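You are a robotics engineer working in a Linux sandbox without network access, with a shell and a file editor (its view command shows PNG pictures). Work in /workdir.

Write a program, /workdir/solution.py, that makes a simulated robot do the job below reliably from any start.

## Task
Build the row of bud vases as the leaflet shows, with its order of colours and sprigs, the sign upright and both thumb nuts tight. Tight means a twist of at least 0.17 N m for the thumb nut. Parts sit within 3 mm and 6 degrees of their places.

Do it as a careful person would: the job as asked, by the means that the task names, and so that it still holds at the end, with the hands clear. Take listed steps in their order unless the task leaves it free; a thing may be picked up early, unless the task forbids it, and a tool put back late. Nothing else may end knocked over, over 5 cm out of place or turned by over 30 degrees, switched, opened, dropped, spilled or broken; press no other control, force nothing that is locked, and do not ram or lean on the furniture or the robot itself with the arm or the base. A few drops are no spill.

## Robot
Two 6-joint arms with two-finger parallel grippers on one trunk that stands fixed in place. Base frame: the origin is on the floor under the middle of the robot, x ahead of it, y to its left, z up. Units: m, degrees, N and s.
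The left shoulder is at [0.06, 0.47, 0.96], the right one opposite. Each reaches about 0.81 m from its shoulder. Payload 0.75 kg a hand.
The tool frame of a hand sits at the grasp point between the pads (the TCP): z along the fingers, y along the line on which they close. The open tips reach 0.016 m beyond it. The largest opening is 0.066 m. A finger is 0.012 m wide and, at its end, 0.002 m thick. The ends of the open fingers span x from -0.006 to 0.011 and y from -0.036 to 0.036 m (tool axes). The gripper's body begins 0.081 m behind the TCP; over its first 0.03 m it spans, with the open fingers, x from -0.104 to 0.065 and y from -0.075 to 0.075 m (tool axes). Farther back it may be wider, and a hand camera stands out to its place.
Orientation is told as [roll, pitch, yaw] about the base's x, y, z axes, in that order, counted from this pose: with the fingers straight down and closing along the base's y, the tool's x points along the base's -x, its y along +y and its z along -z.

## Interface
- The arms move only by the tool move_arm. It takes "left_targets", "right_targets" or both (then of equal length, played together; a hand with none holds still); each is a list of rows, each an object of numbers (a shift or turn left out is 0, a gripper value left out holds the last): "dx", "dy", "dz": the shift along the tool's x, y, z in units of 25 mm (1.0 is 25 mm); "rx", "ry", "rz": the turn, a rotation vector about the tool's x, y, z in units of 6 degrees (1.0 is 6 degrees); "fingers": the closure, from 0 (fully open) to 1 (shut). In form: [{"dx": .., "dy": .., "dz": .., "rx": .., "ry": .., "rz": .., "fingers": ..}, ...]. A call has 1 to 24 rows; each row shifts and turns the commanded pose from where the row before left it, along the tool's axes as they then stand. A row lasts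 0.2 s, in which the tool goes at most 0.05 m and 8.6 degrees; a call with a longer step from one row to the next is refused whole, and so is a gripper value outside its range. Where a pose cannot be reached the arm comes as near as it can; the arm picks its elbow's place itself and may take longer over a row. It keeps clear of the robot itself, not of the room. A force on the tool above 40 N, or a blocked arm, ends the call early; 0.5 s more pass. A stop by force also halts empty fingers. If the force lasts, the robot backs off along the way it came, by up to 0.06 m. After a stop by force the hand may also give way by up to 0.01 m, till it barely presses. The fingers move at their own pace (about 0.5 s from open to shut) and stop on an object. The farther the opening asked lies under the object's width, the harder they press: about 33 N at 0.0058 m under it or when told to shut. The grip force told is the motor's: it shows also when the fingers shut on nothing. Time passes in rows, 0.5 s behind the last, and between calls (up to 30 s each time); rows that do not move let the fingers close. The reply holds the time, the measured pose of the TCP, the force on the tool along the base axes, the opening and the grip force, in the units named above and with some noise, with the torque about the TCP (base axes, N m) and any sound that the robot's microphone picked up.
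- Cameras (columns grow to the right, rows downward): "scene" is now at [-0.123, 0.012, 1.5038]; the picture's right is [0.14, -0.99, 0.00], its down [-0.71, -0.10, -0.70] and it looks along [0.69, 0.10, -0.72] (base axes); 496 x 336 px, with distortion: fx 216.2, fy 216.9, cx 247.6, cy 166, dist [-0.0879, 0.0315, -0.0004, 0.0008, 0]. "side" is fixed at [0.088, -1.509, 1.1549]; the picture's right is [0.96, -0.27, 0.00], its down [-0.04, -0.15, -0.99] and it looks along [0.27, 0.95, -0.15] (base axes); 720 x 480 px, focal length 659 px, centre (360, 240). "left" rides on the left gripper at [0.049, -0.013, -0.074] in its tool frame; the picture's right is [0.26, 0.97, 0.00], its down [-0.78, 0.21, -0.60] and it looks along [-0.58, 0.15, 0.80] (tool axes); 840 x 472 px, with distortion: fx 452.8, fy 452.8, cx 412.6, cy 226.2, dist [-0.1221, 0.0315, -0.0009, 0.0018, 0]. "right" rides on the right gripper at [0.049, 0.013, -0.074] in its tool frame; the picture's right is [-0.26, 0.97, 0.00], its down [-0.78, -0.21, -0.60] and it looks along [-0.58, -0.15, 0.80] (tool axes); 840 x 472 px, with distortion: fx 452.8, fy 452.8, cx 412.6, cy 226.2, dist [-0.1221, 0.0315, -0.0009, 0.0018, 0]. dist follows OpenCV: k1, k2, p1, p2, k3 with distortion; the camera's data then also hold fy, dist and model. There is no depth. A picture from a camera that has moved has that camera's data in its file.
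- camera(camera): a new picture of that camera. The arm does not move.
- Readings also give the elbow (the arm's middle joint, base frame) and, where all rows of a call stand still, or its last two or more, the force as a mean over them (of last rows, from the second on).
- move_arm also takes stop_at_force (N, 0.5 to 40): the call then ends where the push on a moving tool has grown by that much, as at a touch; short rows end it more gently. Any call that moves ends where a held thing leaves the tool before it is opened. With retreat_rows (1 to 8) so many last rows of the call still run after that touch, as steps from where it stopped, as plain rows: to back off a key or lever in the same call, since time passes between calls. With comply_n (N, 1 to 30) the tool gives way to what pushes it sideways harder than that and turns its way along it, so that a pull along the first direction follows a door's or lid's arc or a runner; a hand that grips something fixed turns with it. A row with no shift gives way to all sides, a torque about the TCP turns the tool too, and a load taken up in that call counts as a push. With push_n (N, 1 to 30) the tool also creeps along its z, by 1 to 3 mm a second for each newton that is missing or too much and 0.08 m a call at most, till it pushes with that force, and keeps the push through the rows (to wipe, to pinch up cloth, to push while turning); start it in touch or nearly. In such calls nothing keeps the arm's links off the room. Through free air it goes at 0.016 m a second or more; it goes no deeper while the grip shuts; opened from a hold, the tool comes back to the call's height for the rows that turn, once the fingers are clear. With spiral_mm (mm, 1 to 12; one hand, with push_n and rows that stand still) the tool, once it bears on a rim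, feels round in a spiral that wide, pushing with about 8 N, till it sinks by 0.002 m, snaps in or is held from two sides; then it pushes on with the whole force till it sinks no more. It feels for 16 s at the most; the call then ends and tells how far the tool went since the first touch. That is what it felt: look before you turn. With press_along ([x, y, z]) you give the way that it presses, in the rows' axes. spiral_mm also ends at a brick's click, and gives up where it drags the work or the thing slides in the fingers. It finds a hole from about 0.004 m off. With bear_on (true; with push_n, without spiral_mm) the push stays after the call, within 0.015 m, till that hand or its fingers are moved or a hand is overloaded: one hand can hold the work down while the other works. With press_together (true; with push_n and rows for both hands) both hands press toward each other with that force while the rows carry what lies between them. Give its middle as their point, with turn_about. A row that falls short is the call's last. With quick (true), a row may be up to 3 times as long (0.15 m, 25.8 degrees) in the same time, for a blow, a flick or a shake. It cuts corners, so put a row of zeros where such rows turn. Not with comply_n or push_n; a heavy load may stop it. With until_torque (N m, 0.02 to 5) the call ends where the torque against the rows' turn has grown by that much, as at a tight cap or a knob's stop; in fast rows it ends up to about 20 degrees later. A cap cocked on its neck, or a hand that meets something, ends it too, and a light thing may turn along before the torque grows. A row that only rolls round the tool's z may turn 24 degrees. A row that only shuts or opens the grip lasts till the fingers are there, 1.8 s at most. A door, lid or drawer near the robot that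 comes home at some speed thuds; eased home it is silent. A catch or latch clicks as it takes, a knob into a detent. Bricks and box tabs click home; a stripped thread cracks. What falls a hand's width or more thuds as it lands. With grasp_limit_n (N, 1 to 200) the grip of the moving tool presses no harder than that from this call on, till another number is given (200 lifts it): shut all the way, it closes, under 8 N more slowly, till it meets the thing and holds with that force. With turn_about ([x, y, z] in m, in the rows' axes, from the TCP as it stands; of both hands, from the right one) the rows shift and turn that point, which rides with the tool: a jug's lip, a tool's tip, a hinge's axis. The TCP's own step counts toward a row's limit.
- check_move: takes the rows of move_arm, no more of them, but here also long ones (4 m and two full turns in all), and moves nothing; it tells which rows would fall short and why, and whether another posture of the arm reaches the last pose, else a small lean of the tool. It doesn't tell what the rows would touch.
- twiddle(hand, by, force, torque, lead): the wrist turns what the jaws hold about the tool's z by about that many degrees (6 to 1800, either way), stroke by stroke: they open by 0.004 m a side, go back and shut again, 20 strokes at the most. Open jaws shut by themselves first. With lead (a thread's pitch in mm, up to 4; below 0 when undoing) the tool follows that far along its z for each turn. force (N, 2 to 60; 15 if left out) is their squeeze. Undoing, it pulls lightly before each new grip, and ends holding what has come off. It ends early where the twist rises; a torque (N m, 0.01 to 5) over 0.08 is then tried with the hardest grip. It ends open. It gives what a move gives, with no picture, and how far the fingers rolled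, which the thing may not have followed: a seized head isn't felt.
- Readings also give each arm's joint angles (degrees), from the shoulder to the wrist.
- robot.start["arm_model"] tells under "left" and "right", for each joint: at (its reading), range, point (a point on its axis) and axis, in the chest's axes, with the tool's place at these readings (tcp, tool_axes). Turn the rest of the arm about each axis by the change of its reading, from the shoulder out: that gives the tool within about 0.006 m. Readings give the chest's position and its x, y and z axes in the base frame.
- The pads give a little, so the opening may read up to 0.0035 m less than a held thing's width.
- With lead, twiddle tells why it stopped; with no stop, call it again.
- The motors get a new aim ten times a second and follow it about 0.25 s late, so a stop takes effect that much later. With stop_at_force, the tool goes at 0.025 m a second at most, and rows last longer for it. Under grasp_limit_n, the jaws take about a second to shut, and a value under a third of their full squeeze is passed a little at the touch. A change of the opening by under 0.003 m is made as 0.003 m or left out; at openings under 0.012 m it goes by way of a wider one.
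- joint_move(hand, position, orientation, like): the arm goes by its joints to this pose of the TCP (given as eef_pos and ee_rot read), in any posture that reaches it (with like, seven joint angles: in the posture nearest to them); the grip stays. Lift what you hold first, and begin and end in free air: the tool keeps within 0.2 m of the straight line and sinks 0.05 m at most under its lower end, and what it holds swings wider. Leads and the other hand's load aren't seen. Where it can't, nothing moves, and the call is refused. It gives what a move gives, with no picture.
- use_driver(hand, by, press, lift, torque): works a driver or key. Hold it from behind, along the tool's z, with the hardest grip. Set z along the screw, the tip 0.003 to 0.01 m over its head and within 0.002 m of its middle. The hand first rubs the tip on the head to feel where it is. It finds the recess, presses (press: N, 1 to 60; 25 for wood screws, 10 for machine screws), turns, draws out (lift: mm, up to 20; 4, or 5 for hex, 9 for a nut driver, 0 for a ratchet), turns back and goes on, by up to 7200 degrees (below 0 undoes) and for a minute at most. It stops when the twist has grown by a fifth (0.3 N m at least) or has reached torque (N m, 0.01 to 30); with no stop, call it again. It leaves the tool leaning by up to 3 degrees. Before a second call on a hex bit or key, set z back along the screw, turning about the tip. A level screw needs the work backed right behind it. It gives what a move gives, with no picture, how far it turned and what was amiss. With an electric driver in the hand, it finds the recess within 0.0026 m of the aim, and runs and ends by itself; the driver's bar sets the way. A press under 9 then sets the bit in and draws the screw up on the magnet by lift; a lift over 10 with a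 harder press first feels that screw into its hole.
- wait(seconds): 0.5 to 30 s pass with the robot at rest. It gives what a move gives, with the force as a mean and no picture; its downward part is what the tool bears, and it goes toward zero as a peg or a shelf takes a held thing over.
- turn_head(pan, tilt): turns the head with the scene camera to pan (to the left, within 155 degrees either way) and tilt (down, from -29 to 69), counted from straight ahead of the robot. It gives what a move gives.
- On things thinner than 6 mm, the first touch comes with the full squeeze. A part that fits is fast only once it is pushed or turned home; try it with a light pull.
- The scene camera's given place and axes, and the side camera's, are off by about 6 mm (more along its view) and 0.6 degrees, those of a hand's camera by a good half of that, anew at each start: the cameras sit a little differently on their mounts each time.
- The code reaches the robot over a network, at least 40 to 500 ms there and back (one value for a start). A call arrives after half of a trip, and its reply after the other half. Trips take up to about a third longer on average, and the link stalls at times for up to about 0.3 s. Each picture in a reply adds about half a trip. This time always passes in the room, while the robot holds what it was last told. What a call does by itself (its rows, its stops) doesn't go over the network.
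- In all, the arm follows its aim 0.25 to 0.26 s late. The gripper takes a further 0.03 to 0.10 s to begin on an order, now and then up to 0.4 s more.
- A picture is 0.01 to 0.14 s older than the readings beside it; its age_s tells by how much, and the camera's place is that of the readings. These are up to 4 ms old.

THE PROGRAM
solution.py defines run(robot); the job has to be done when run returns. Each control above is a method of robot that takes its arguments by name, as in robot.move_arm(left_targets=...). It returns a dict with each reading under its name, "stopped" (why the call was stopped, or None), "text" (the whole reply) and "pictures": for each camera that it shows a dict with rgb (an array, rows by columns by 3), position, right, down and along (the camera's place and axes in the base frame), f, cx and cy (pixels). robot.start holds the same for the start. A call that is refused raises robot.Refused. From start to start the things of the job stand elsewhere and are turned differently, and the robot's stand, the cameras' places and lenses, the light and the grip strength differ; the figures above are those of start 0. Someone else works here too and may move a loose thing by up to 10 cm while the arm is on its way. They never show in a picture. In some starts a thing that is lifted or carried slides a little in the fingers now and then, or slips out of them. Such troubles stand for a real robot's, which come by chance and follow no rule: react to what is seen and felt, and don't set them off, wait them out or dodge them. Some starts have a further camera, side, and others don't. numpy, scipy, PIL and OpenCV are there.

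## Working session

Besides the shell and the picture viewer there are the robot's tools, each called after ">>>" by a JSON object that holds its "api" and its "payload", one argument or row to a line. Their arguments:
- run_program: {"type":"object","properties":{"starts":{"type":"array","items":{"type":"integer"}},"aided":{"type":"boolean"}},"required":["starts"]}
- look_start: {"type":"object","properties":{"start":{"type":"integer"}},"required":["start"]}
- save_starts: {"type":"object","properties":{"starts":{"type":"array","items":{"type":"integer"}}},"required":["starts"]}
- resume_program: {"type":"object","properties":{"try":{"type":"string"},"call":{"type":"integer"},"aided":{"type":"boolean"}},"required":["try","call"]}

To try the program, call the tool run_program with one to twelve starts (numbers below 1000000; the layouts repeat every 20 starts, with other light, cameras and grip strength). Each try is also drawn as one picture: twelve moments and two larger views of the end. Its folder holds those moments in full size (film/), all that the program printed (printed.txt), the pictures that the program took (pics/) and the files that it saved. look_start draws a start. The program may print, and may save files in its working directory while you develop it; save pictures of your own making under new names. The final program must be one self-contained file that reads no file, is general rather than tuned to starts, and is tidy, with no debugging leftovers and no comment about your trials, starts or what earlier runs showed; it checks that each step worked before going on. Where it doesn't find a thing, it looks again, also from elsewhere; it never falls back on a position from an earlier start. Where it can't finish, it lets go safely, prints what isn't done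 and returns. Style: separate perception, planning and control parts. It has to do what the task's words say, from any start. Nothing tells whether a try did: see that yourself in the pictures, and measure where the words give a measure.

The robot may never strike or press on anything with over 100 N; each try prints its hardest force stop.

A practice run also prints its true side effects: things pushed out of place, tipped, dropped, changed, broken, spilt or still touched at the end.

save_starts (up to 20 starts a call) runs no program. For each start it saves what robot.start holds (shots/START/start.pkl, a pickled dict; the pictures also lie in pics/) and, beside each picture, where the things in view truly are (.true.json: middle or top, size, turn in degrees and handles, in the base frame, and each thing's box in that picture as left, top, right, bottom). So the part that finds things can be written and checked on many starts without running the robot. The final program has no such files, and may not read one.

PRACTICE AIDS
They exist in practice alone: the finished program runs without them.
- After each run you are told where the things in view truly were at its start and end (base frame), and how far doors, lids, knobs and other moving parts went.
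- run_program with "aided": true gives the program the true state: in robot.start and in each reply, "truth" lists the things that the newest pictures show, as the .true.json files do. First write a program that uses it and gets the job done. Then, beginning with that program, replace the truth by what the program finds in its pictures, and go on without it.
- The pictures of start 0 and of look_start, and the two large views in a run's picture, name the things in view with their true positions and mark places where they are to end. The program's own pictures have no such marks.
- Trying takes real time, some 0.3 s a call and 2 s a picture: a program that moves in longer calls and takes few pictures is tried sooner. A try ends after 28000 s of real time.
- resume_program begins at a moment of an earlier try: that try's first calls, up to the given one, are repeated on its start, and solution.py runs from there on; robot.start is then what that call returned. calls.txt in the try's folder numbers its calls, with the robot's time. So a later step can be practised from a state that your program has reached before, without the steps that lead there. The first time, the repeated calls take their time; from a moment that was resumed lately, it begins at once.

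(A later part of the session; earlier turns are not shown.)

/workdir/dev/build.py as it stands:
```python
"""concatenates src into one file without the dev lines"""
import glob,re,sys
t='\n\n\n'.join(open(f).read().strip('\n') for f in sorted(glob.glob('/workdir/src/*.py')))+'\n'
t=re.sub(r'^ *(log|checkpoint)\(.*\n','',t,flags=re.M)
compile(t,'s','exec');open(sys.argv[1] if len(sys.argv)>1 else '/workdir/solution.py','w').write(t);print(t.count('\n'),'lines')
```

```bash
cd /workdir; du -sh runs dev shots; find runs -type f | wc -l; find runs -type f | sed 's/_start.*//' | sort | uniq -c; ls -la dev | head -100 | awk '{print $5,$9}' | tr '\n' ';'; ls dev/snap; diff <(cat dev/snap/035/*.py) <(cat src/*.py)
```

```text
6.5G	runs
6.0M	dev
175M	shots
17480
     18 runs/002
     10 runs/003
    327 runs/004
      5 runs/005
     46 runs/006
    135 runs/007
    259 runs/008
     17 runs/009
     32 runs/010
     13 runs/011
      8 runs/012
      8 runs/013
     33 runs/014
     25 runs/015
     26 runs/016
     26 runs/017
      7 runs/018
    121 runs/019
     22 runs/020
     99 runs/021
   2383 runs/022
   2956 runs/024
   1315 runs/025
     25 runs/026
     35 runs/027
     11 runs/028
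    192 runs/029
   5034 runs/030
   4158 runs/031
    134 runs/032
 ;4096 .;4096 ..;26052 C.pkl;102722 DD.pkl;1671 G.json;5497 H.py;740 R.py;1107 S.py;4096 __pycache__;478 a1.py;951 a10.py;729 a11.py;2131 a12.py;829 a13.py;514 a14.py;660 a15.py;572 a16.py;1352 a2.py;1060 a3.py;427 a4.py;231 a5.py;1264 a6.py;2458 a7.py;2454 a8.py;3257 a9.py;1731 ba.py;268 br.sh;359 build.py;22712 col1.pkl;22427 col5.pkl;21344 col8.pkl;839 dr.py;1110 droprun.py;1129 e1.py;300 e2.py;4487 e3.py;3482 e4.py;1830 e5.py;608 e6.py;916 e7.py;542 f1.py;4461 f2.py;1270 f3.py;1153 f4.py;4087 f5.py;4113 f6.py;539 f7.py;665 f8.py;3062 f9.py;1202 fr.py;107 full.py;406 g1.py;949 g2.py;1131 g3.py;2293 geo.py;853 hs.py;2401 kick.py;96 lg.sh;1725 lib0.py;4799 lib1.py;828309 m.png;1063 m1.py;3567230 m2.png;1171 m2.py;1609 m3.py;650 m4.py;594 m5.py;659 m6.py;1166 m7.py;2167 m8.py;381 mo.py;595 mont.py;211 mv.sh;1708 o1.txt;1708 o2.txt;3726 off.py;6190 old_k_job.py;1243 plot.py;372 seg.sh;345 sg.sh;4096 snap;158 sub.py;1041 summ.py;1317 t1.py;1004 t10.py;641 t11.py;677 t12.py;3096 t2.py;567 t3.py;881 t4.py;745 t5.py;839 t6.py;858 t7.py;385 t8.py;739 t9.py;420 tw.py;607 tx.py;659 u1.py;648 u2.py;019
022
023
024
025
030
031
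033
034
035
036
0a1,2413
> import itertools
> from dataclasses import dataclass, replace
> from functools import cache, partial
> from operator import itemgetter
> 
> import cv2
> import numpy as np
> from scipy.spatial import ConvexHull
> from scipy.spatial.transform import Rotation
> 
> # =====================================================================================
> # Rigid-body helpers
> # =====================================================================================
> 
> MM = 0.001
> DEG = np.pi / 180
> X, Y, Z = np.eye(3)
> FINGERS_DOWN = np.diag([-1.0, 1.0, -1.0])
> 
> 
> def unit(v):
>     v = np.asarray(v, float)
>     return v / np.maximum(np.linalg.norm(v, axis=-1, keepdims=True), 1e-12)
> 
> 
> def length(v):
>     return float(np.linalg.norm(v))
> 
> 
> def rotation(vector):
>     return cv2.Rodrigues(np.asarray(vector, float))[0]
> 
> 
> def rotation_vector(matrix):
>     return Rotation.from_matrix(matrix[:3, :3]).as_rotvec()
> 
> 
> def wrap(angle, period=2 * np.pi):
>     return (angle + period / 2) % period - period / 2
> 
> 
> def pose(position=(0, 0, 0), axes=None):
>     result = np.eye(4)
>     result[:3, 3] = position
>     if axes is not None:
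>         result[:3, :3] = axes
>     return result
> 
> 
> def level_pose(x, y, z, yaw=0.0):
>     return pose((x, y, z), rotation(Z * yaw))
> 
> 
> def inverse(frame):
>     return pose(-frame[:3, :3].T @ frame[:3, 3], frame[:3, :3].T)
> 
> 
> def carry(frame, points):
>     return np.asarray(points, float) @ frame[:3, :3].T + frame[:3, 3]
> 
> 
> def shifted(frame, offset):
>     return pose(frame[:3, 3] + offset, frame[:3, :3])
> 
> 
> def yaw_of(frame):
>     return float(np.arctan2(frame[1, 0], frame[0, 0]))
> 
> 
> def tilt_of(frame):
>     return float(np.arccos(np.clip(frame[2, 2], -1, 1)))
> 
> 
> def difference(goal, frame):
>     """Shift and turn, in the outer axes, that take frame to goal."""
>     return np.r_[goal[:3, 3] - frame[:3, 3], rotation_vector(goal[:3, :3] @ frame[:3, :3].T)]
> 
> 
> def displaced(frame, step):
>     return pose(frame[:3, 3] + step[:3], rotation(step[3:]) @ frame[:3, :3])
> 
> 
> def blend(start, goal, share):
>     return displaced(start, difference(goal, start) * share)
> 
> 
> def twist_map(frame):
>     """Takes a small shift and turn in the frame's axes to one about the outer origin."""
>     result = np.zeros((6, 6))
>     result[:3, :3] = result[3:, 3:] = frame[:3, :3]
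>     result[:3, 3:] = np.cross(frame[:3, 3], frame[:3, :3].T).T
>     return result
> 
> 
> def spread(shift_mm, turn_deg):
>     """Six standard deviations; either half is one number or one for each axis."""
>     return np.r_[np.ones(3) * shift_mm * MM, np.ones(3) * turn_deg * DEG]
> 
> 
> def sliding(shift_mm, turn_deg):
>     """The spread of a thing that stays flat on its support."""
>     return spread((shift_mm, shift_mm, 0.02 * shift_mm), (0, 0, turn_deg))
> 
> 
> def lattice(*axes):
>     return np.stack(np.meshgrid(*axes, indexing="ij"), -1).reshape(-1, len(axes))
> 
> 
> def around(reach, step):
>     count = int(reach / step + 1e-6)
>     return np.arange(-count, count + 1) * step
> 
> 
> # =====================================================================================
> # Shapes: the edges that a thing shows, and the solids with which it hides other things
> # =====================================================================================
> 
> class Shape:
>     """Built from boxes, flat loops and turned profiles; all sizes are given in millimetres."""
> 
>     def __init__(self, spacing=1.5):
>         self.spacing = spacing
>         self.edge_count = 0
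>         self.creases = np.zeros((0, 14))  # point, tangent, two face normals, edge number, step
>         self.turned = np.zeros((0, 6))    # radius, height, their slopes, edge number, step
>         self.hulls = []                   # outward planes of each convex solid
>         self.drums = []                   # radius, bottom, top
>         self.corners = np.zeros((0, 3))
>         self.patches = []                 # colour, points that show it
> 
>     @property
>     def middle(self):
>         return (self.corners.min(0) + self.corners.max(0)) / 2
> 
>     @property
>     def size(self):
>         """The radius of a ball about the middle that holds all of it."""
>         return length(np.ptp(self.corners, axis=0)) / 2
> 
>     def _add(self, points, tangents, face_a, face_b, step):
>         columns = [points * MM, tangents, face_a, face_b, [self.edge_count, step * MM]]
>         rows = np.hstack([np.broadcast_to(c, (len(points), np.shape(c)[-1])) for c in columns])
>         self.creases = np.vstack([self.creases, rows])
>         self.edge_count += 1
> 
>     def line(self, start, end, face_a=Z, face_b=Z):
>         start, end = np.array(start, float), np.array(end, float)
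>         count = int(length(end - start) / self.spacing + 1.37)
>         shares = (np.arange(count)[:, None] + 0.5) / count
>         self._add(start + shares * (end - start), unit(end - start), face_a, face_b,
>                   length(end - start) / count)
>         return self
> 
>     def rectangle(self, x, y, z, size_x, size_y):
>         corners = [(x + a * size_x / 2, y + b * size_y / 2, z)
>                    for a, b in ((-1, -1), (1, -1), (1, 1), (-1, 1))]
>         for start, end in zip(corners, corners[1:] + corners[:1]):
>             self.line(start, end)
>         return self
> 
>     def circle(self, x, y, z, radius, face=Z, wall=False):
>         count = max(12, int(2 * np.pi * radius / self.spacing))
>         angles = np.arange(count) * 2 * np.pi / count
>         outward = np.c_[np.cos(angles), np.sin(angles), np.zeros(count)]
>         self._add(outward * radius + (x, y, z), np.cross(Z, outward), face,
>                   outward if wall else face, 2 * np.pi * radius / count)
>         return self
> 
>     def box(self, x, y, size_x, size_y, bottom, top, edges=("top", "sides", "bottom")):
>         middle = np.array([x, y, (bottom + top) / 2])
>         half = np.array([size_x, size_y, top - bottom]) / 2
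>         self.hull(middle + lattice((-1, 1), (-1, 1), (-1, 1)) * half)
>         walls = [X, Y, -X, -Y]
>         pairs = {"top": [(wall, Z) for wall in walls], "bottom": [(wall, -Z) for wall in walls],
>                  "sides": list(zip(walls, walls[1:] + walls[:1]))}
>         for face_a, face_b in (pair for name in edges for pair in pairs[name]):
>             centre = middle + (face_a + face_b) * half
>             along = np.cross(face_a, face_b) * half
>             self.line(centre - along, centre + along, face_a, face_b)
>         return self
> 
>     def profile(self, points):
>         """A surface turned about z through (radius, height) points, from the bottom up."""
>         points = np.array(points, float)
>         for start, end in zip(points, points[1:]):
>             count = int(length(end - start) / self.spacing + 1.37)
>             shares = (np.arange(count)[:, None] + 0.5) / count
>             rest = [*unit(end - start), self.edge_count, length(end - start) / count * MM]
>             rows = np.c_[(start + shares * (end - start)) * MM, np.tile(rest, (count, 1))]
>             self.turned = np.vstack([self.turned, rows])
>             self.drum(min(start[0], end[0]), start[1], end[1])
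>         self.edge_count += 2
>         return self
> 
>     def drum(self, radius, bottom, top):
>         self.drums.append((radius * MM, bottom * MM, top * MM))
>         angles, heights = lattice(np.arange(8) * np.pi / 4, (bottom, top)).T
>         rims = np.c_[radius * np.cos(angles), radius * np.sin(angles), heights]
>         self.corners = np.vstack([self.corners, rims * MM])
>         return self
> 
>     def hull(self, corners):
>         corners = np.array(corners) * MM
>         self.hulls.append(np.unique(ConvexHull(corners).equations.round(6), axis=0))
>         self.corners = np.vstack([self.corners, corners])
>         return self
> 
>     def patch(self, colour, xs, ys, zs):
>         self.patches.append((colour, lattice(xs, ys, zs) * MM))
>         return self
> 
>     def surface(self):
>         """Points spread over the outside."""
>         sides = [self.outline(eye)[0][::6] for eye in (X + Z / 9, Y - Z / 9, -X - Y)]
>         return np.vstack([self.corners, *sides])
> 
>     def outline(self, eye):
>         """Points, tangents, edge numbers and spacings of the edges that face the eye."""
>         sight = unit(eye - self.creases[:, :3])
>         facing = np.maximum((sight * self.creases[:, 6:9]).sum(1),
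>                             (sight * self.creases[:, 9:12]).sum(1))
>         parts = [self.creases[facing > 0.08][:, [0, 1, 2, 3, 4, 5, 12, 13]]]
>         radius, height, out, up, number, step = self.turned.T
>         cosine = (radius + (eye[2] - height) * out / up) / max(length(eye[:2]), 1e-6)
>         for side in (0, 1):
>             angle = np.arctan2(eye[1], eye[0]) + (2 * side - 1) * np.arccos(np.clip(cosine, -1, 1))
>             cos, sin = np.cos(angle), np.sin(angle)
>             points = np.c_[radius * cos, radius * sin, height]
>             tangents = unit(np.cross(np.c_[up * cos, up * sin, -out], eye - points))
>             parts.append(np.c_[points, tangents, number + side, step][np.abs(cosine) < 0.97])
>         rows = np.vstack(parts)
>         return rows[:, :3], rows[:, 3:6], rows[:, 6].astype(int), rows[:, 7]
> 
>     def hides(self, eye, points, margin):
>         """Which points lie behind the solids, grown by margin, as seen from the eye."""
>         rays = points - eye
>         rays[np.abs(rays) < 1e-9] = 1e-9
>         hidden = np.zeros(len(points), bool)
>         for planes in self.hulls:
>             rate = rays @ planes[:, :3].T + 1e-12
>             crossing = (margin - planes[:, :3] @ eye - planes[:, 3]) / rate
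>             enter = np.where(rate < 0, crossing, -np.inf).max(1)
>             leave = np.where(rate > 0, crossing, np.inf).min(1)
>             hidden |= (enter < np.minimum(leave, 1)) & (leave > 0)
>         square = (rays[:, :2] ** 2).sum(1)
>         nearest = -(rays[:, :2] @ eye[:2]) / square
>         miss = eye[:2] @ eye[:2] - nearest ** 2 * square
>         for radius, bottom, top in self.drums:
>             half = np.sqrt(np.maximum((radius + margin) ** 2 - miss, 0) / square)
>             a, b = (bottom - margin - eye[2]) / rays[:, 2], (top + margin - eye[2]) / rays[:, 2]
>             enter = np.maximum(nearest - half, np.minimum(a, b))
>             leave = np.minimum(nearest + half, np.maximum(a, b))
>             hidden |= (enter < np.minimum(leave, 1)) & (leave > 0)
>         return hidden
> 
>     def gaps(self, points):
>         """About how far each point lies outside the solids; below zero inside."""
>         gaps = [(points @ planes[:, :3].T + planes[:, 3]).max(1) for planes in self.hulls]
>         radial, height = np.hypot(points[:, 0], points[:, 1]), points[:, 2]
>         gaps += [np.maximum(radial - radius, np.maximum(bottom - height, height - top))
>                  for radius, bottom, top in self.drums]
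>         return np.min(gaps, axis=0)
> 
> 
> # =====================================================================================
> # The robot's build
> # =====================================================================================
> 
> SIDES = {"left": 1, "right": -1}
> SHOULDER = np.array([0.06, 0.47, 0.96])
> FULL_OPENING = 0.066
> HAND_CAMERA_PLACE = np.array([0.049, -0.013, -0.074])
> HAND_CAMERA_DOWN = np.array([-0.7757, 0.2054, -0.5968])
> HAND_CAMERA_ALONG = np.array([-0.5770, 0.1528, 0.8023])
> # Least and greatest corners, in mm along the tool's axes: slide, camera, bracket and wrist.
> GRIPPER_BLOCKS = (((-28, -75, -100), (20, 75, -73)), ((20, -24, -92), (63, 24, -70)),
>                   ((-104, -25, -135), (-35, 25, -85)), ((-35, -30, -230), (28, 30, -100)))
> 
> 
> def hand_camera_mount(side):
>     mirror = (1, SIDES[side], 1)
>     along = unit(HAND_CAMERA_ALONG * mirror)
>     right = unit(np.cross(HAND_CAMERA_DOWN * mirror, along))
>     return pose(HAND_CAMERA_PLACE * mirror, np.c_[right, np.cross(along, right), along])
> 
> 
> def finger_sections(sign):
>     """Corners of a finger's tip, root, knuckle and heel in mm, y counted from its pad."""
>     sections = [[(-1.1, 0, 16), (9, 0, 16), (9, 1.6, 16), (-1.1, 1.6, 16)],
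>                 [(-19.2, 4.9, -36), (18.8, 5.6, -36), (18.8, 26, -36), (-19.2, 23, -36)],
>                 [(-27, 6, -46), (27, 6, -46), (27, 27.5, -46), (-27, 27.5, -46)],
>                 [(-25, 7, -70), (25, 7, -70), (25, 27.5, -70), (-25, 27.5, -70)]]
>     return np.array(sections) * (1, sign, 1)
> 
> 
> def finger_shape(sign):
>     tip, root, knuckle, heel = finger_sections(sign)
>     faces = unit(np.cross(root - tip, np.roll(root, -1, axis=0) - tip)) * sign
>     shape = Shape(0.7).hull([*tip, *root]).hull([*root, *knuckle, *heel])
>     for k in range(4):
>         shape.line(tip[k], tip[k] + 0.85 * (root[k] - tip[k]), faces[k], faces[k - 1])
>     return shape.line(tip[0], tip[1], faces[0], Z)
> 
> 
> def gripper_shape():
>     shape = Shape()
>     for low, high in GRIPPER_BLOCKS:
>         shape.hull(lattice(*zip(low, high)))
>     return shape
> 
> 
> def forearm_shape():
>     """From behind the elbow to beyond the wrist."""
< truncated lines 360-2165 >
...)):
>             if seat.misses(part)[1] < 8 * MM:
>                 place = seat.carrier, seat.local @ turn
>         self.world.put(part, *place, np.zeros(6))
>         part.located = False
> 
>     def _check_hold(self, part, second_view=None):
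>         """Sees how a part lies in the fingers now."""
>         hand = part.parent
>         if not self._feels(part):
>             raise Setback(f"the {part.name} has left the fingers")
>         pad = hand.pose @ pose(PAD)
>         self.world.unsettle(part, spread(0.2, 0.2), pad)
>         view = second_view or self.eyes.track(hand)
>         if second_view or not HANDLING[part.kind].slim:
>             view.refit(part, (spread((2, 0.3, 2), (1, 3, 1)), spread((6, 0.5, 6), (2, 10, 2))), pad)
>         log("   hold", hand.opening, d6(difference(part.local @ self.move.tool @ pose(PAD), pose(PAD))), ev(view, part, self.move.seat.carrier))
>         return view
> 
>     def _allow_for_slip(self, part):
>         """Plans anew for a part that has slid or swung in the fingers; tells whether it had to."""
>         slip = difference(inverse(part.local) @ pose(PAD), self.move.tool @ pose(PAD))
>         swung = length(slip[3:]) > 8 * DEG
>         if slip[2] > HANDLING[part.kind].play * MM or (swung and self.move.seat.binds):
>             return self._replan(part, self.origin)
>         return swung and self._replan(part, self.move.seat, self.origin)
> 
>     def _replan(self, part, *seats):
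>         move = self.planner.set_down(part, self.move.hold, seats)
>         log("REPLAN", move and (move.seat is self.move.seat, move.seat is self.origin))
>         self.move = move or self.move
>         return move is not None
> 
>     def _second_view(self, swing=0):
>         """The seat's mouth as the other hand sees it."""
>         mouth = self.move.seat.pose[:3, 3] + Z * (self.move.seat.depth + 0.01)
>         return self.scout.view(self.world.other(self.move.hand), mouth, 0.24, swing, 25)
> 
>     def _check_aim(self, part):
>         """Makes sure of both the held part and its seat, if need be with the other hand's camera."""
>         carrier, view = self.move.seat.carrier, self._check_hold(part)
>         seat_seen = view.evidence[carrier].confirms or carrier not in self.world.parts
>         part_seen = view.evidence[part].confirms and not HANDLING[part.kind].slim
>         if not (seat_seen and part_seen):
>             self.world.unsettle(part, spread((0.7, 0.3, 0.7), (0.7, 1.8, 0.7)),
>                                 part.parent.pose @ pose(PAD))
>             views = (self._check_hold(part, self._second_view(swing)) for swing in (0, 30, -30))
>             sure = part_seen or not self.move.seat.depth
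>             view = next((view for view in views if sure or view.evidence[part].confirms), None)
>             if view is None:
>                 self._replan(part, *({self.origin} - {self.move.seat}))
>                 raise Setback(f"the {part.name} is not seen in the fingers")
>         self.scout.require(view, *([] if seat_seen else [carrier]))
> 
>     def _hover(self, part):
>         for _ in range(3):
>             self.scout.use(self.move.hand).travel(self._above(part, self.move.seat.depth + HOVER))
>             self._check_aim(part)
>             if not self._allow_for_slip(part):
>                 return
>         raise Setback(f"the {part.name} keeps shifting in the fingers")
> 
>     def _insert(self, part):
>         arm, feet = self.arm, np.array(HANDLING[part.kind].feet) * MM
>         self._hover(part)
>         for attempt in range(8):
>             seat = self.move.seat
>             aside = rotation(Z * attempt * 2.4) @ X * 0.5 * MM * np.sqrt(max(attempt - 1, 0))
>             arm.settle(self._above(part, seat.depth + 3 * MM, aside), min(seat.slack / 2.7, 2 * MM),
>                        carry(part.local, feet))
>             if self._lower(part, aside) and seat.force:
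>                 arm.press(seat.force)
>             self.world.unsettle(self.world.base, sliding(0.5, 0.2))
>             self._check_hold(part, self._second_view() if part is self.world.sign else None)
>             log("   in", mm(seat.misses(part)))
>             if seat.binds or (seat.holds(part) and seat.misses(part)[0] < seat.slack):
>                 return
>             arm.slide(self._above(part, seat.depth + 6 * MM), 5 * MM, push=np.zeros(3))
>             self._check_aim(part)
>             if self._allow_for_slip(part):
>                 self._hover(part)
>         self._replan(part, self.origin)
>         raise Setback(f"the {part.name} did not enter its place")
> 
>     def _above(self, part, height, aside=0):
>         """The tool pose that has a held part so far above its place."""
>         return shifted(self.move.seat.entry @ self.move.turn, Z * height + aside) @ inverse(part.local)
> 
>     def _lower(self, part, aside):
>         """Goes down in short strides, and wiggles where the part catches; tells if it got home."""
>         seat, stalls = self.move.seat, 0
>         while (height := seat.misses(part)[0]) > 1.8 * MM and stalls < 2:
>             log("   at", mm(seat.misses(part)))
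>             clear = 12 * MM < height < seat.depth - 12 * MM
>             stride = min(0.03, height - 7 * MM) if clear else 5.5 * MM
>             goal = max(height - stride, -MM)
>             self.arm.slide(self._above(part, goal, aside), stride / 2.5, push=np.zeros(3))
>             if seat.misses(part)[0] > max(goal + 2 * MM + stride / 10, 1.8 * MM):
>                 log("   wiggle", mm(seat.misses(part)))
>                 self.wiggle(part, aside, (1.3 + 0.7 * stalls) * MM, min(2 + stalls, seat.force))
>             stalls = stalls + 1 if seat.misses(part)[0] > height - MM else 0
>         return stalls < 2
> # =====================================================================================
> # Skills: running a thumb nut down its stud
> # =====================================================================================
> 
> class NutTurner:
>     SWING = 165 * DEG  # of the wrist, to either side
>     OPENING = HANDLING["nut"].openings[0] * MM
>     SEATED = 2.8 * MM  # the most that the camera may see between a seated nut and the rail
>     # In N m, all above the 0.17 that count as tight. The fingers may slip before the first ones.
>     TWISTS = (0.26, 0.26, 0.24, 0.24, 0.22, 0.22, 0.2, 0.2, 0.18, 0.18)
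> 
>     def __init__(self, handler, nut, home):
>         self.handler, self.scout, self.world = handler, handler.scout, handler.world
>         self.nut, self.post, self.home = nut, home.carrier, home
>         self.stud = Seat(self.post, shifted(home.local, Z * NUT_TRAVEL * MM), 1.5, 2, binds=True)
>         self.arm, self.drags = None, []
> 
>     def start(self):
>         """Sets the nut on the stud and gives it the first few turns."""
>         if self.nut.parent is self.post:
>             self._approach()
>         else:
>             self.handler.bring(self.nut, self.stud)
>             self.arm = self.scout.use(self.nut.parent)
>             self.handler.wiggle(self.nut, 0, 1.3 * MM, 2)
>             log("   on stud", mm(self.stud.misses(self.nut)))
>             self._run_down()
>             self.handler.let_go(self.nut)
>         for _ in range(3):
>             self._stroke(-self.SWING, self._run_down)
>         if self._withdraw() > NUT_TRAVEL * MM - MM:
>             raise Setback("the nut has not taken the thread")
> 
>     def tighten(self):
>         self._approach()
>         twist = 0
>         if any(self._stroke(-self.SWING, self._run_down) and self._gap() < self.SEATED for _ in range(9)):
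>             twist = next((twist for twist, start in zip(self.TWISTS, itertools.cycle((-10, -25, 5)))
>                           if self._stroke(start * DEG, partial(self._twist_to, twist))), 0)
>         gap = self._withdraw()
>         if not twist or gap > self.SEATED:
>             raise Setback(f"the nut is not tight, and is seen {gap / MM:.1f} mm above the rail")
>         print(f"a nut is tight: it took {twist} N m")
> 
>     def _approach(self):
>         hand = self.scout.nearest_hand(self.nut.position)
>         self.arm, outward = self.scout.arms[hand], self.nut.position - hand.shoulder
>         heading = np.arctan2(outward[1], outward[0])
>         self.arm.travel(backed(self._tool(heading), APPROACH), opening=self.OPENING)
>         self.scout.require(self._look(), self.nut)
>         self.arm.slide(self._tool(heading))
> 
>     def _withdraw(self):
>         """Leaves the nut, and tells how far it is from its home."""
>         hand = self.arm.hand
>         self.arm.roll(-hand.readings[5], 23.5 * DEG)
>         self._look()
>         self.arm.slide(backed(hand.pose, APPROACH))
>         self.scout.require(self.scout.eyes.look(hand), self.nut)
>         log("   gap", mm(self.home.misses(self.nut)))
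>         return self._gap()
> 
>     def _gap(self):
>         return self.home.misses(self.nut)[0]
> 
>     def _tool(self, heading):
>         foot = self.nut.middle - self.nut.shape.middle
>         return level_pose(*foot, heading) @ HANDLING["nut"].holds[0].tool
> 
>     def _look(self):
>         world = self.world
>         world.unsettle(self.nut, spread((0.1, 0.1, 1), 0))
>         world.unsettle(self.post, spread((0.3, 0.3, 0), 0.3))
>         world.unsettle(world.rail, sliding(1, 0.3))
>         world.unsettle(world.base, sliding(0.5, 0.1))
>         return self.scout.eyes.track(self.arm.hand)
> 
>     def _stroke(self, start, turn):
>         """Takes a new grip with the wrist at start, makes a turn, and tells what that found."""
>         arm, hand, handling = self.arm, self.arm.hand, HANDLING["nut"]
>         arm.roll(start - hand.readings[5], 23.5 * DEG)
>         self.scout.require(self._look())
>         arm.settle(self._tool(yaw_of(hand.pose) + np.pi), 0.8 * MM)
>         arm.set_fingers(0, handling.force)
>         log("   stroke", mm(self.home.misses(self.nut)), mm(carry(inverse(hand.pose), self.nut.position)), hand.opening, "rail", d6(difference(self.world.rail.local, np.eye(4))))
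>         try:
>             if abs(hand.opening / MM - handling.width + 1) > 3.5:
>                 raise Setback("the fingers did not close on the nut")
>             return turn()
>         finally:
>             arm.set_fingers(self.OPENING)
> 
>     def _run_down(self):
>         """Turns slowly to the end of the wrist's swing; tells whether the nut came to its seat."""
>         while (rest := self.SWING - self.arm.hand.readings[5]) > 10 * DEG:
>             if self.arm.roll(min(rest, 112 * DEG), 4.8 * DEG, 0.1) or self.arm.twist > 0.3:
>                 return True
>             self.drags.append(self.arm.twist)
>         return False
> 
>     def _twist_to(self, twist):
>         """A short turn, as slipping fingers walk off the nut; tells whether the twist was reached."""
>         reached = self.arm.roll(13 * DEG, 2 * DEG, twist)
>         self.arm.roll(5 * DEG, 3 * DEG)
>         # The wrist's friction is what it read while the nut ran free, and grows with the load.
>         least = (self.arm.twist - np.median([*self.drags, 0.2]) - 0.03) / 1.25
>         log("      twists", twist, reached, round(self.arm.twist, 2), round(least, 2), self.arm.hand.opening)
>         return least > twist or (reached and self.arm.twist > twist)
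> # =====================================================================================
> # The job
> # =====================================================================================
> 
> class Job:
>     ATTEMPTS = 9
> 
>     def __init__(self, robot):
>         self.world = world = World()
>         link, planner = Link(robot, world), Planner(world)
>         arms = {hand: Arm(link, planner, hand) for hand in world.hands.values()}
>         self.scout = Scout(link, world, planner, arms)
>         self.handler = Handler(self.scout)
>         self.seats = seats_by_leaflet(world)
>         self.steps = list(self._steps())
> 
>     def run(self):
>         try:
>             while self.steps and self._carry_out(*self.steps[0]):
>                 del self.steps[0]
>                 checkpoint(f"s{len(self.steps)}")
>         finally:
>             self._stand_clear()
>             print("NOT DONE: " + "; ".join(text for text, _ in self.steps) if self.steps else "done")
> 
>     def _steps(self):
>         """The leaflet's steps in their order, each with a text and an action."""
>         world = self.world
> 
>         def placing(*parts):
>             for k, part in enumerate(parts):
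>                 yield f"place the {part.name}", partial(self._place, parts[:k + 1])
> 
>         left, right = (NutTurner(self.handler, nut, self.seats[nut]) for nut in world.nuts)
>         yield "find the kit", self.scout.survey
>         yield from placing(*world.posts, *world.vases, world.sign, world.rail)
>         yield "start the left nut", left.start
>         yield "start the right nut", right.start
>         yield "tighten the right nut", right.tighten
>         yield "tighten the left nut", left.tighten
>         yield from placing(*world.sprigs)
>         yield "check the whole", self._inspect
> 
>     def _carry_out(self, text, action):
>         self.scout.cleared.clear()
>         for attempt in range(self.ATTEMPTS):
>             try:
>                 if attempt:
>                     self.handler.recover()
>                 if self.world.tray.located:
>                     self.scout.find_lost()
>                 action()
>                 return True
>             except Setback as setback:
>                 print(f"{text}: {setback}")
>                 log("SETBACK", text, setback, D.calls)
>                 checkpoint(f"x{D.calls}")
>         return False
> 
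>     def _place(self, parts):
>         """Places those of the parts that are not, or no longer, in their seats."""
>         for part in parts:
>             self.handler.place(part, self.seats[part])
> 
>     def _inspect(self):
>         for y in (90, -90):
>             target = self.world.base.at(0, y, 80)[:3, 3]
>             self.scout.require(self.scout.view(self.scout.nearest_hand(target), target, 0.3, 0, 15))
>         log("final", *[f"{part.kind}{mm(seat.misses(part))}" for part, seat in self.seats.items()])
>         astray = [part for part, seat in self.seats.items() if not seat.holds(part)]
>         self._place([part for part in astray if part.kind in ("sign", "sprig")])
>         if astray:
>             raise Setback("out of place: " + ", ".join(part.name for part in astray))
> 
>     def _stand_clear(self):
>         emptying = [self.handler.recover, self.handler.put_back] * 3
>         for action in emptying + [partial(self.scout.park, hand) for hand in self.scout.arms]:
>             try:
>                 action()
>             except Setback as setback:
>                 print(f"standing clear: {setback}")
> 
> 
> def run(robot):
>     Job(robot).run()cat: 'dev/snap/035/*.py': No such file or directory
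```

```bash
cd /workdir; python3 dev/build.py /tmp/b.py; cmp /tmp/b.py solution.py && echo same; ls dev | tr '\n' ' '; echo; for d in dev/snap/*; do echo $d $(ls $d | wc -l); done; cat dev/S.py dev/R.py dev/sub.py dev/br.sh dev/mv.sh
```

```text
2398 lines
same
C.pkl DD.pkl G.json H.py R.py S.py __pycache__ a1.py a10.py a11.py a12.py a13.py a14.py a15.py a16.py a2.py a3.py a4.py a5.py a6.py a7.py a8.py a9.py ba.py br.sh build.py col1.pkl col5.pkl col8.pkl dr.py droprun.py e1.py e2.py e3.py e4.py e5.py e6.py e7.py f1.py f2.py f3.py f4.py f5.py f6.py f7.py f8.py f9.py fr.py full.py g1.py g2.py g3.py geo.py hs.py kick.py lg.sh lib0.py lib1.py m.png m1.py m2.png m2.py m3.py m4.py m5.py m6.py m7.py m8.py mo.py mont.py mv.sh o1.txt o2.txt off.py old_k_job.py plot.py seg.sh sg.sh snap sub.py summ.py t1.py t10.py t11.py t12.py t2.py t3.py t4.py t5.py t6.py t7.py t8.py t9.py tw.py tx.py u1.py u2.py u3.py u4.py u5.py u6.py u7.py u8.py u9.py v1.py v2.py v3.py v4.py v5.py v6.py v7.py v8.py v9.py w1.py w2.py w3.py w4.py w5.py w6.py w7.py w8.py w9.py x1.py x2.py x3.py z.py zoom.py 
dev/snap/019 14
dev/snap/022 14
dev/snap/023 0
dev/snap/024 14
dev/snap/025 14
dev/snap/030 14
dev/snap/031 14
dev/snap/033 0
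dev/snap/034 0
dev/snap/035 0
dev/snap/036 15
"""loads the src parts into this namespace, with drawing helpers"""
import glob,pickle,sys,os,time,json
for f in sorted(glob.glob('/workdir/src/*.py')): exec(compile(open(f).read(),f,'exec'))
np.set_printoptions(suppress=True,linewidth=220,precision=2)
def overlay(view,sc=1,flip=True,bodies=None):
    im=((view.picture.rgb[...,::-1]/255.)**.75*255).astype(np.uint8)
    e=cv2.morphologyEx(view.picture.free,cv2.MORPH_GRADIENT,np.ones((2,2)));im[e>0]=(160,100,0)
    im=cv2.resize(im,None,fx=sc,fy=sc,interpolation=cv2.INTER_CUBIC if sc>1 else cv2.INTER_AREA)
    B=bodies or view.world.things();s=view._sample(B,5/sc)
    for u,o in zip(s.pixels,s.owners):
        ev=view.evidence.get(B[o],Evidence())
        cv2.circle(im,tuple(np.rint(((u+.5)*sc-.5)*8).astype(int)),7,(0,255,0) if ev.confirms else (0,0,255),-1,cv2.LINE_AA,3)
    return np.ascontiguousarray(im[::-1,::-1]) if flip and view.camera.name!='scene' else im
def evtext(view): return ' '.join(f"{b.name.replace(' vase','').replace(' ','')[:6]}:{e.samples},{e.edges*100:.0f},{e.colour*100:.0f}" for b,e in view.evidence.items() if e.samples)
from H import *
from plot import grid
D.log=sys.stdout
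def rl(run,s,k):
    w,c,d=pickle.load(gzip.open(f'/workdir/runs/{run}_start{s}/w{k:03d}.gz'));d['rgb']=cv2.imdecode(d['rgb'],1)
    for h in w.hands.values(): h.forearm=Forearm(h);h._bend()
    v=View(w,w.scene_camera if c=='scene' else w.hands[c].camera,Picture(d));return w,v,w.hands.get(c)
def ck(run,s,name): return pickle.load(open(f'/workdir/runs/{run}_start{s}/ck_{name}.pkl','rb'))[0]
def moves(run,s):
    f=open(f'/workdir/runs/{run}_start{s}/moves.pkl','rb');M=[]
    while 1:
        try: M.append(pickle.load(f))
        except EOFError: return M
def seen(run,s,k):
    w,v,h=rl(run,s,k);v.mask(h.fingers.values());v.mask(w.other(h).solids,3*MM);v.fit_all();return w,v,h
def sub(f,a,b):
    f='/workdir/'+(f if '.' in f else f'src/{f}.py');s=open(f).read();assert s.count(a)==1,(f,s.count(a),a);open(f,'w').write(s.replace(a,b))
#!/bin/bash
# br.sh run : brief of all starts
for d in /workdir/runs/$1_start*; do echo "--- $d"; grep -E '^(#|EX|SETB|DROP|FAILED|REPLAN|TRACK|LOST|REFU|agree|exam|Trace|end|[A-Za-z]*Error)|twists|opening' $d/log.txt | grep -v "torque grew" | cut -c1-${2:-170}; done
#!/bin/bash
# mv.sh run start scale cols k...
r=$1;s=$2;sc=$3;c=$4;shift 4
python3 /workdir/dev/mont.py /workdir/dev/m.png $c $sc 0 $(for k in "$@"; do printf "/workdir/runs/${r}_start${s}/v%03d.jpg " $k; done)
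```

```bash
cd /workdir; for d in runs/030_start* runs/031_start*; do grep -B1 -h "on stud" $d/log.txt | grep -v "^--" | grep -E "on stud| in " | tr -s ' ' | tr '\n' ' '; echo; done; cat src/i_plan.py | sed -n 1,135p
```

```text
 in (0.6 2.2)  on stud (1.0 0.8)  in (0.6 0.4)  on stud (0.4 1.4) 
 in (0.7 1.2)  on stud (0.9 1.2)  in (0.6 0.5)  on stud (0.2 0.5) 
 in (0.9 0.2)  on stud (0.9 0.2)  in (0.7 0.2)  on stud (0.7 1.1) 
 in (1.2 0.9)  on stud (1.2 0.3)  in (0.4 0.6)  on stud (0.6 0.9) 
 in (0.8 0.4)  on stud (1.1 0.8)  in (0.4 0.8)  on stud (0.5 1.3) 

 in (0.7 0.7)  on stud (0.6 1.0)  in (0.6 0.7)  on stud (0.5 1.2) 
 in (0.7 1.5)  on stud (0.4 0.4)  in (0.8 0.4)  on stud (0.4 1.4) 
 in (0.5 1.5)  on stud (0.8 0.3)  in (0.3 0.8)  on stud (0.5 0.7) 
 in (0.1 1.1)  on stud (0.3 1.0)  in (0.3 1.0)  on stud (0.4 0.5) 




 in (0.8 1.5)  on stud (0.6 0.6)  in (0.8 0.4)  on stud (0.3 0.6) 
 in (0.6 1.6)  on stud (0.7 0.5)  in (0.4 0.4)  on stud (0.4 0.4) 



# =====================================================================================
# Planning: viewpoints, grips and routes
# =====================================================================================

PAD = np.array([0.003, 0, 0.010])  # where the fingers bear, in the tool's axes
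APPROACH = 0.05                    # the straight way of the fingers to a part
HOVER = 0.016                      # how far above a seat a part arrives
ANY_TURN = tuple(range(0, 360, 15))
FINE_TURNS = tuple(range(0, 360, 4))
QUARTER_TURNS = (0, 90, 180, 270)


def hand_axes(heading, tilt):
    """Fingers down, then swung forward by tilt, with forward lying along heading."""
    return rotation(Z * heading) @ rotation(-Y * tilt) @ FINGERS_DOWN


@dataclass(eq=False)
class Hold:
    tool: np.ndarray  # in the part's axes
    cost: float
    wider: float = 0  # millimetres by which the part is wider there than where it is usually held


def holds(spots, tilts, heading=0):
    """Every way to have the pads at one of the spots with one of the tilts; the first is the best."""
    result = []
    for spot, tilt in itertools.product(spots, tilts):
        tool = pose(np.array(spot) * MM, hand_axes(heading * DEG, tilt * DEG)) @ pose(-PAD)
        off = length(np.subtract(spot, spots[0])) / 35
        result.append(Hold(tool, ((tilt - tilts[0]) / 30) ** 2 + off + off ** 2))
    return result


def makeshifts(heights, tilts, wider=0):
    """Holds, tilted either way, that only serve to turn a part over or to draw it nearer."""
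    spots = [(0, 0, height) for height in heights]
    return [Hold(hold.tool, 4, wider) for hold in holds(spots, (*tilts, *np.negative(tilts)))]


def endwise(height):
    """Holds by both ends, for a short part that has rolled up against something."""
    return [Hold(pose(Z * height * MM, rotation(X * turn * DEG) @ FINGERS_DOWN) @ pose(-PAD), 6)
            for turn in (90, -90)]


@dataclass
class Handling:
    """How a kind of part is gripped, in millimetres, newtons and degrees, in its own axes."""
    width: float
    openings: tuple            # to come to it, and to leave it
    force: float
    play: float                # how far it may slide down and still be held well
    turns: tuple               # those about its upright axis that leave it as good as before
    holds: list
    makeshifts: list = ()
    feet: tuple = ((0, 0, 0),)
    shut: float = 0            # the opening asked for, which spares a thin part the full squeeze

    @property
    def slim(self):
        """The camera of the hand that holds such a part cannot tell how it lies."""
        return self.width < 10


HANDLING = {
    "post": Handling(18, (36, 36), 30, 11, QUARTER_TURNS, holds([(0, 0, 66)], (15, 0, 30, 45, 60)),
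                     makeshifts((62, 40), (50, 65, 90))),
    "vase": Handling(17.6, (34, 34), 20, 8, ANY_TURN, holds([(0, 0, 82)], (25, 15, 35, 45, 55, 65)),
                     makeshifts((80,), (45, 65, 90, 125)) + makeshifts((44, 16), (55, 90, 120), 22)),
    "sign": Handling(5, (26, 12), 35, 6, (0, 180), holds([(0, 0, 27)], (8, 0, 15, 22, 30), 90),
                     feet=((0, 33, 0), (0, -33, 0))),
    "rail": Handling(38, (54, 54), 60, 4, (0, 180),
                     holds([(0, y, 8) for y in (-54, -70, -86, 0)], (35, 20, 30, 40, 45, 50), 90),
                     feet=((0, 177, 0), (0, -177, 0))),
    "nut": Handling(24, (36, 36), 60, 4, ANY_TURN, holds([(-2, 0, 9.5)], (0,)),
                    makeshifts((12,), (25, 40, 50)) + makeshifts((8,), (90,))
                    + makeshifts((4,), (130, 140, 165)) + endwise(9)),
    # Steeper fingers would wedge against a sprig's head as they close.
    "sprig": Handling(4, (14, 14), 8, 25, FINE_TURNS, holds([(-1, 0, 108)], (75, 68, 62, 57, 53, 50)),
                      makeshifts((60, 90, 115), (50, 90, 125)), shut=1.8),
}


class Seat:
    """A place for a part: it enters depth above that, leaning by lean, and is pressed with force.
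    A seat that binds does not give a part up again once that has touched it."""

    def __init__(self, carrier, local, depth=0.0, force=0, slack=2.2, lean=0, binds=False):
        self.carrier, self.local, self.force, self.binds = carrier, local, force, binds
        self.depth, self.slack, self.lean = depth * MM, slack * MM, lean * DEG

    @property
    def pose(self):
        return self.carrier.pose @ self.local

    @property
    def entry(self):
        return self.pose @ pose(axes=rotation(Y * self.lean))

    def misses(self, part):
        """How far the part's feet lie above their places, and how far beside them."""
        feet = np.array(HANDLING[part.kind].feet) * MM
        offsets = carry(inverse(self.carrier.pose) @ part.pose, feet)[:, None] - carry(self.local, feet)
        return offsets[..., 2].max(), np.linalg.norm(offsets[..., :2], axis=2).min(1).max()

    def holds(self, part):
        if not part.known:
            return False
        height, aside = self.misses(part)
        own, turns = inverse(self.pose) @ part.pose, np.array(HANDLING[part.kind].turns) * DEG
        askew = np.abs(wrap(yaw_of(own) - turns)).min() if len(turns) <= 4 else 0
        lean = 20 * DEG if self.slack > 5 * MM else 6 * DEG + abs(self.lean) * part.held
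        return max(abs(height), aside) < self.slack + 0.8 * MM and max(askew, tilt_of(own)) < lean


@dataclass
class Move:
    """How a hand takes a part to a seat."""
    hand: Hand
    hold: Hold
    seat: Seat
    turn: np.ndarray  # of the part against the seat's axes
    opening: float = 0.0
    cost: float = 0.0

    @property
    def tool(self):
        return self.hold.tool


def seats_by_leaflet(world):
    def at(*place):
        return pose(np.array(place) * MM)
```

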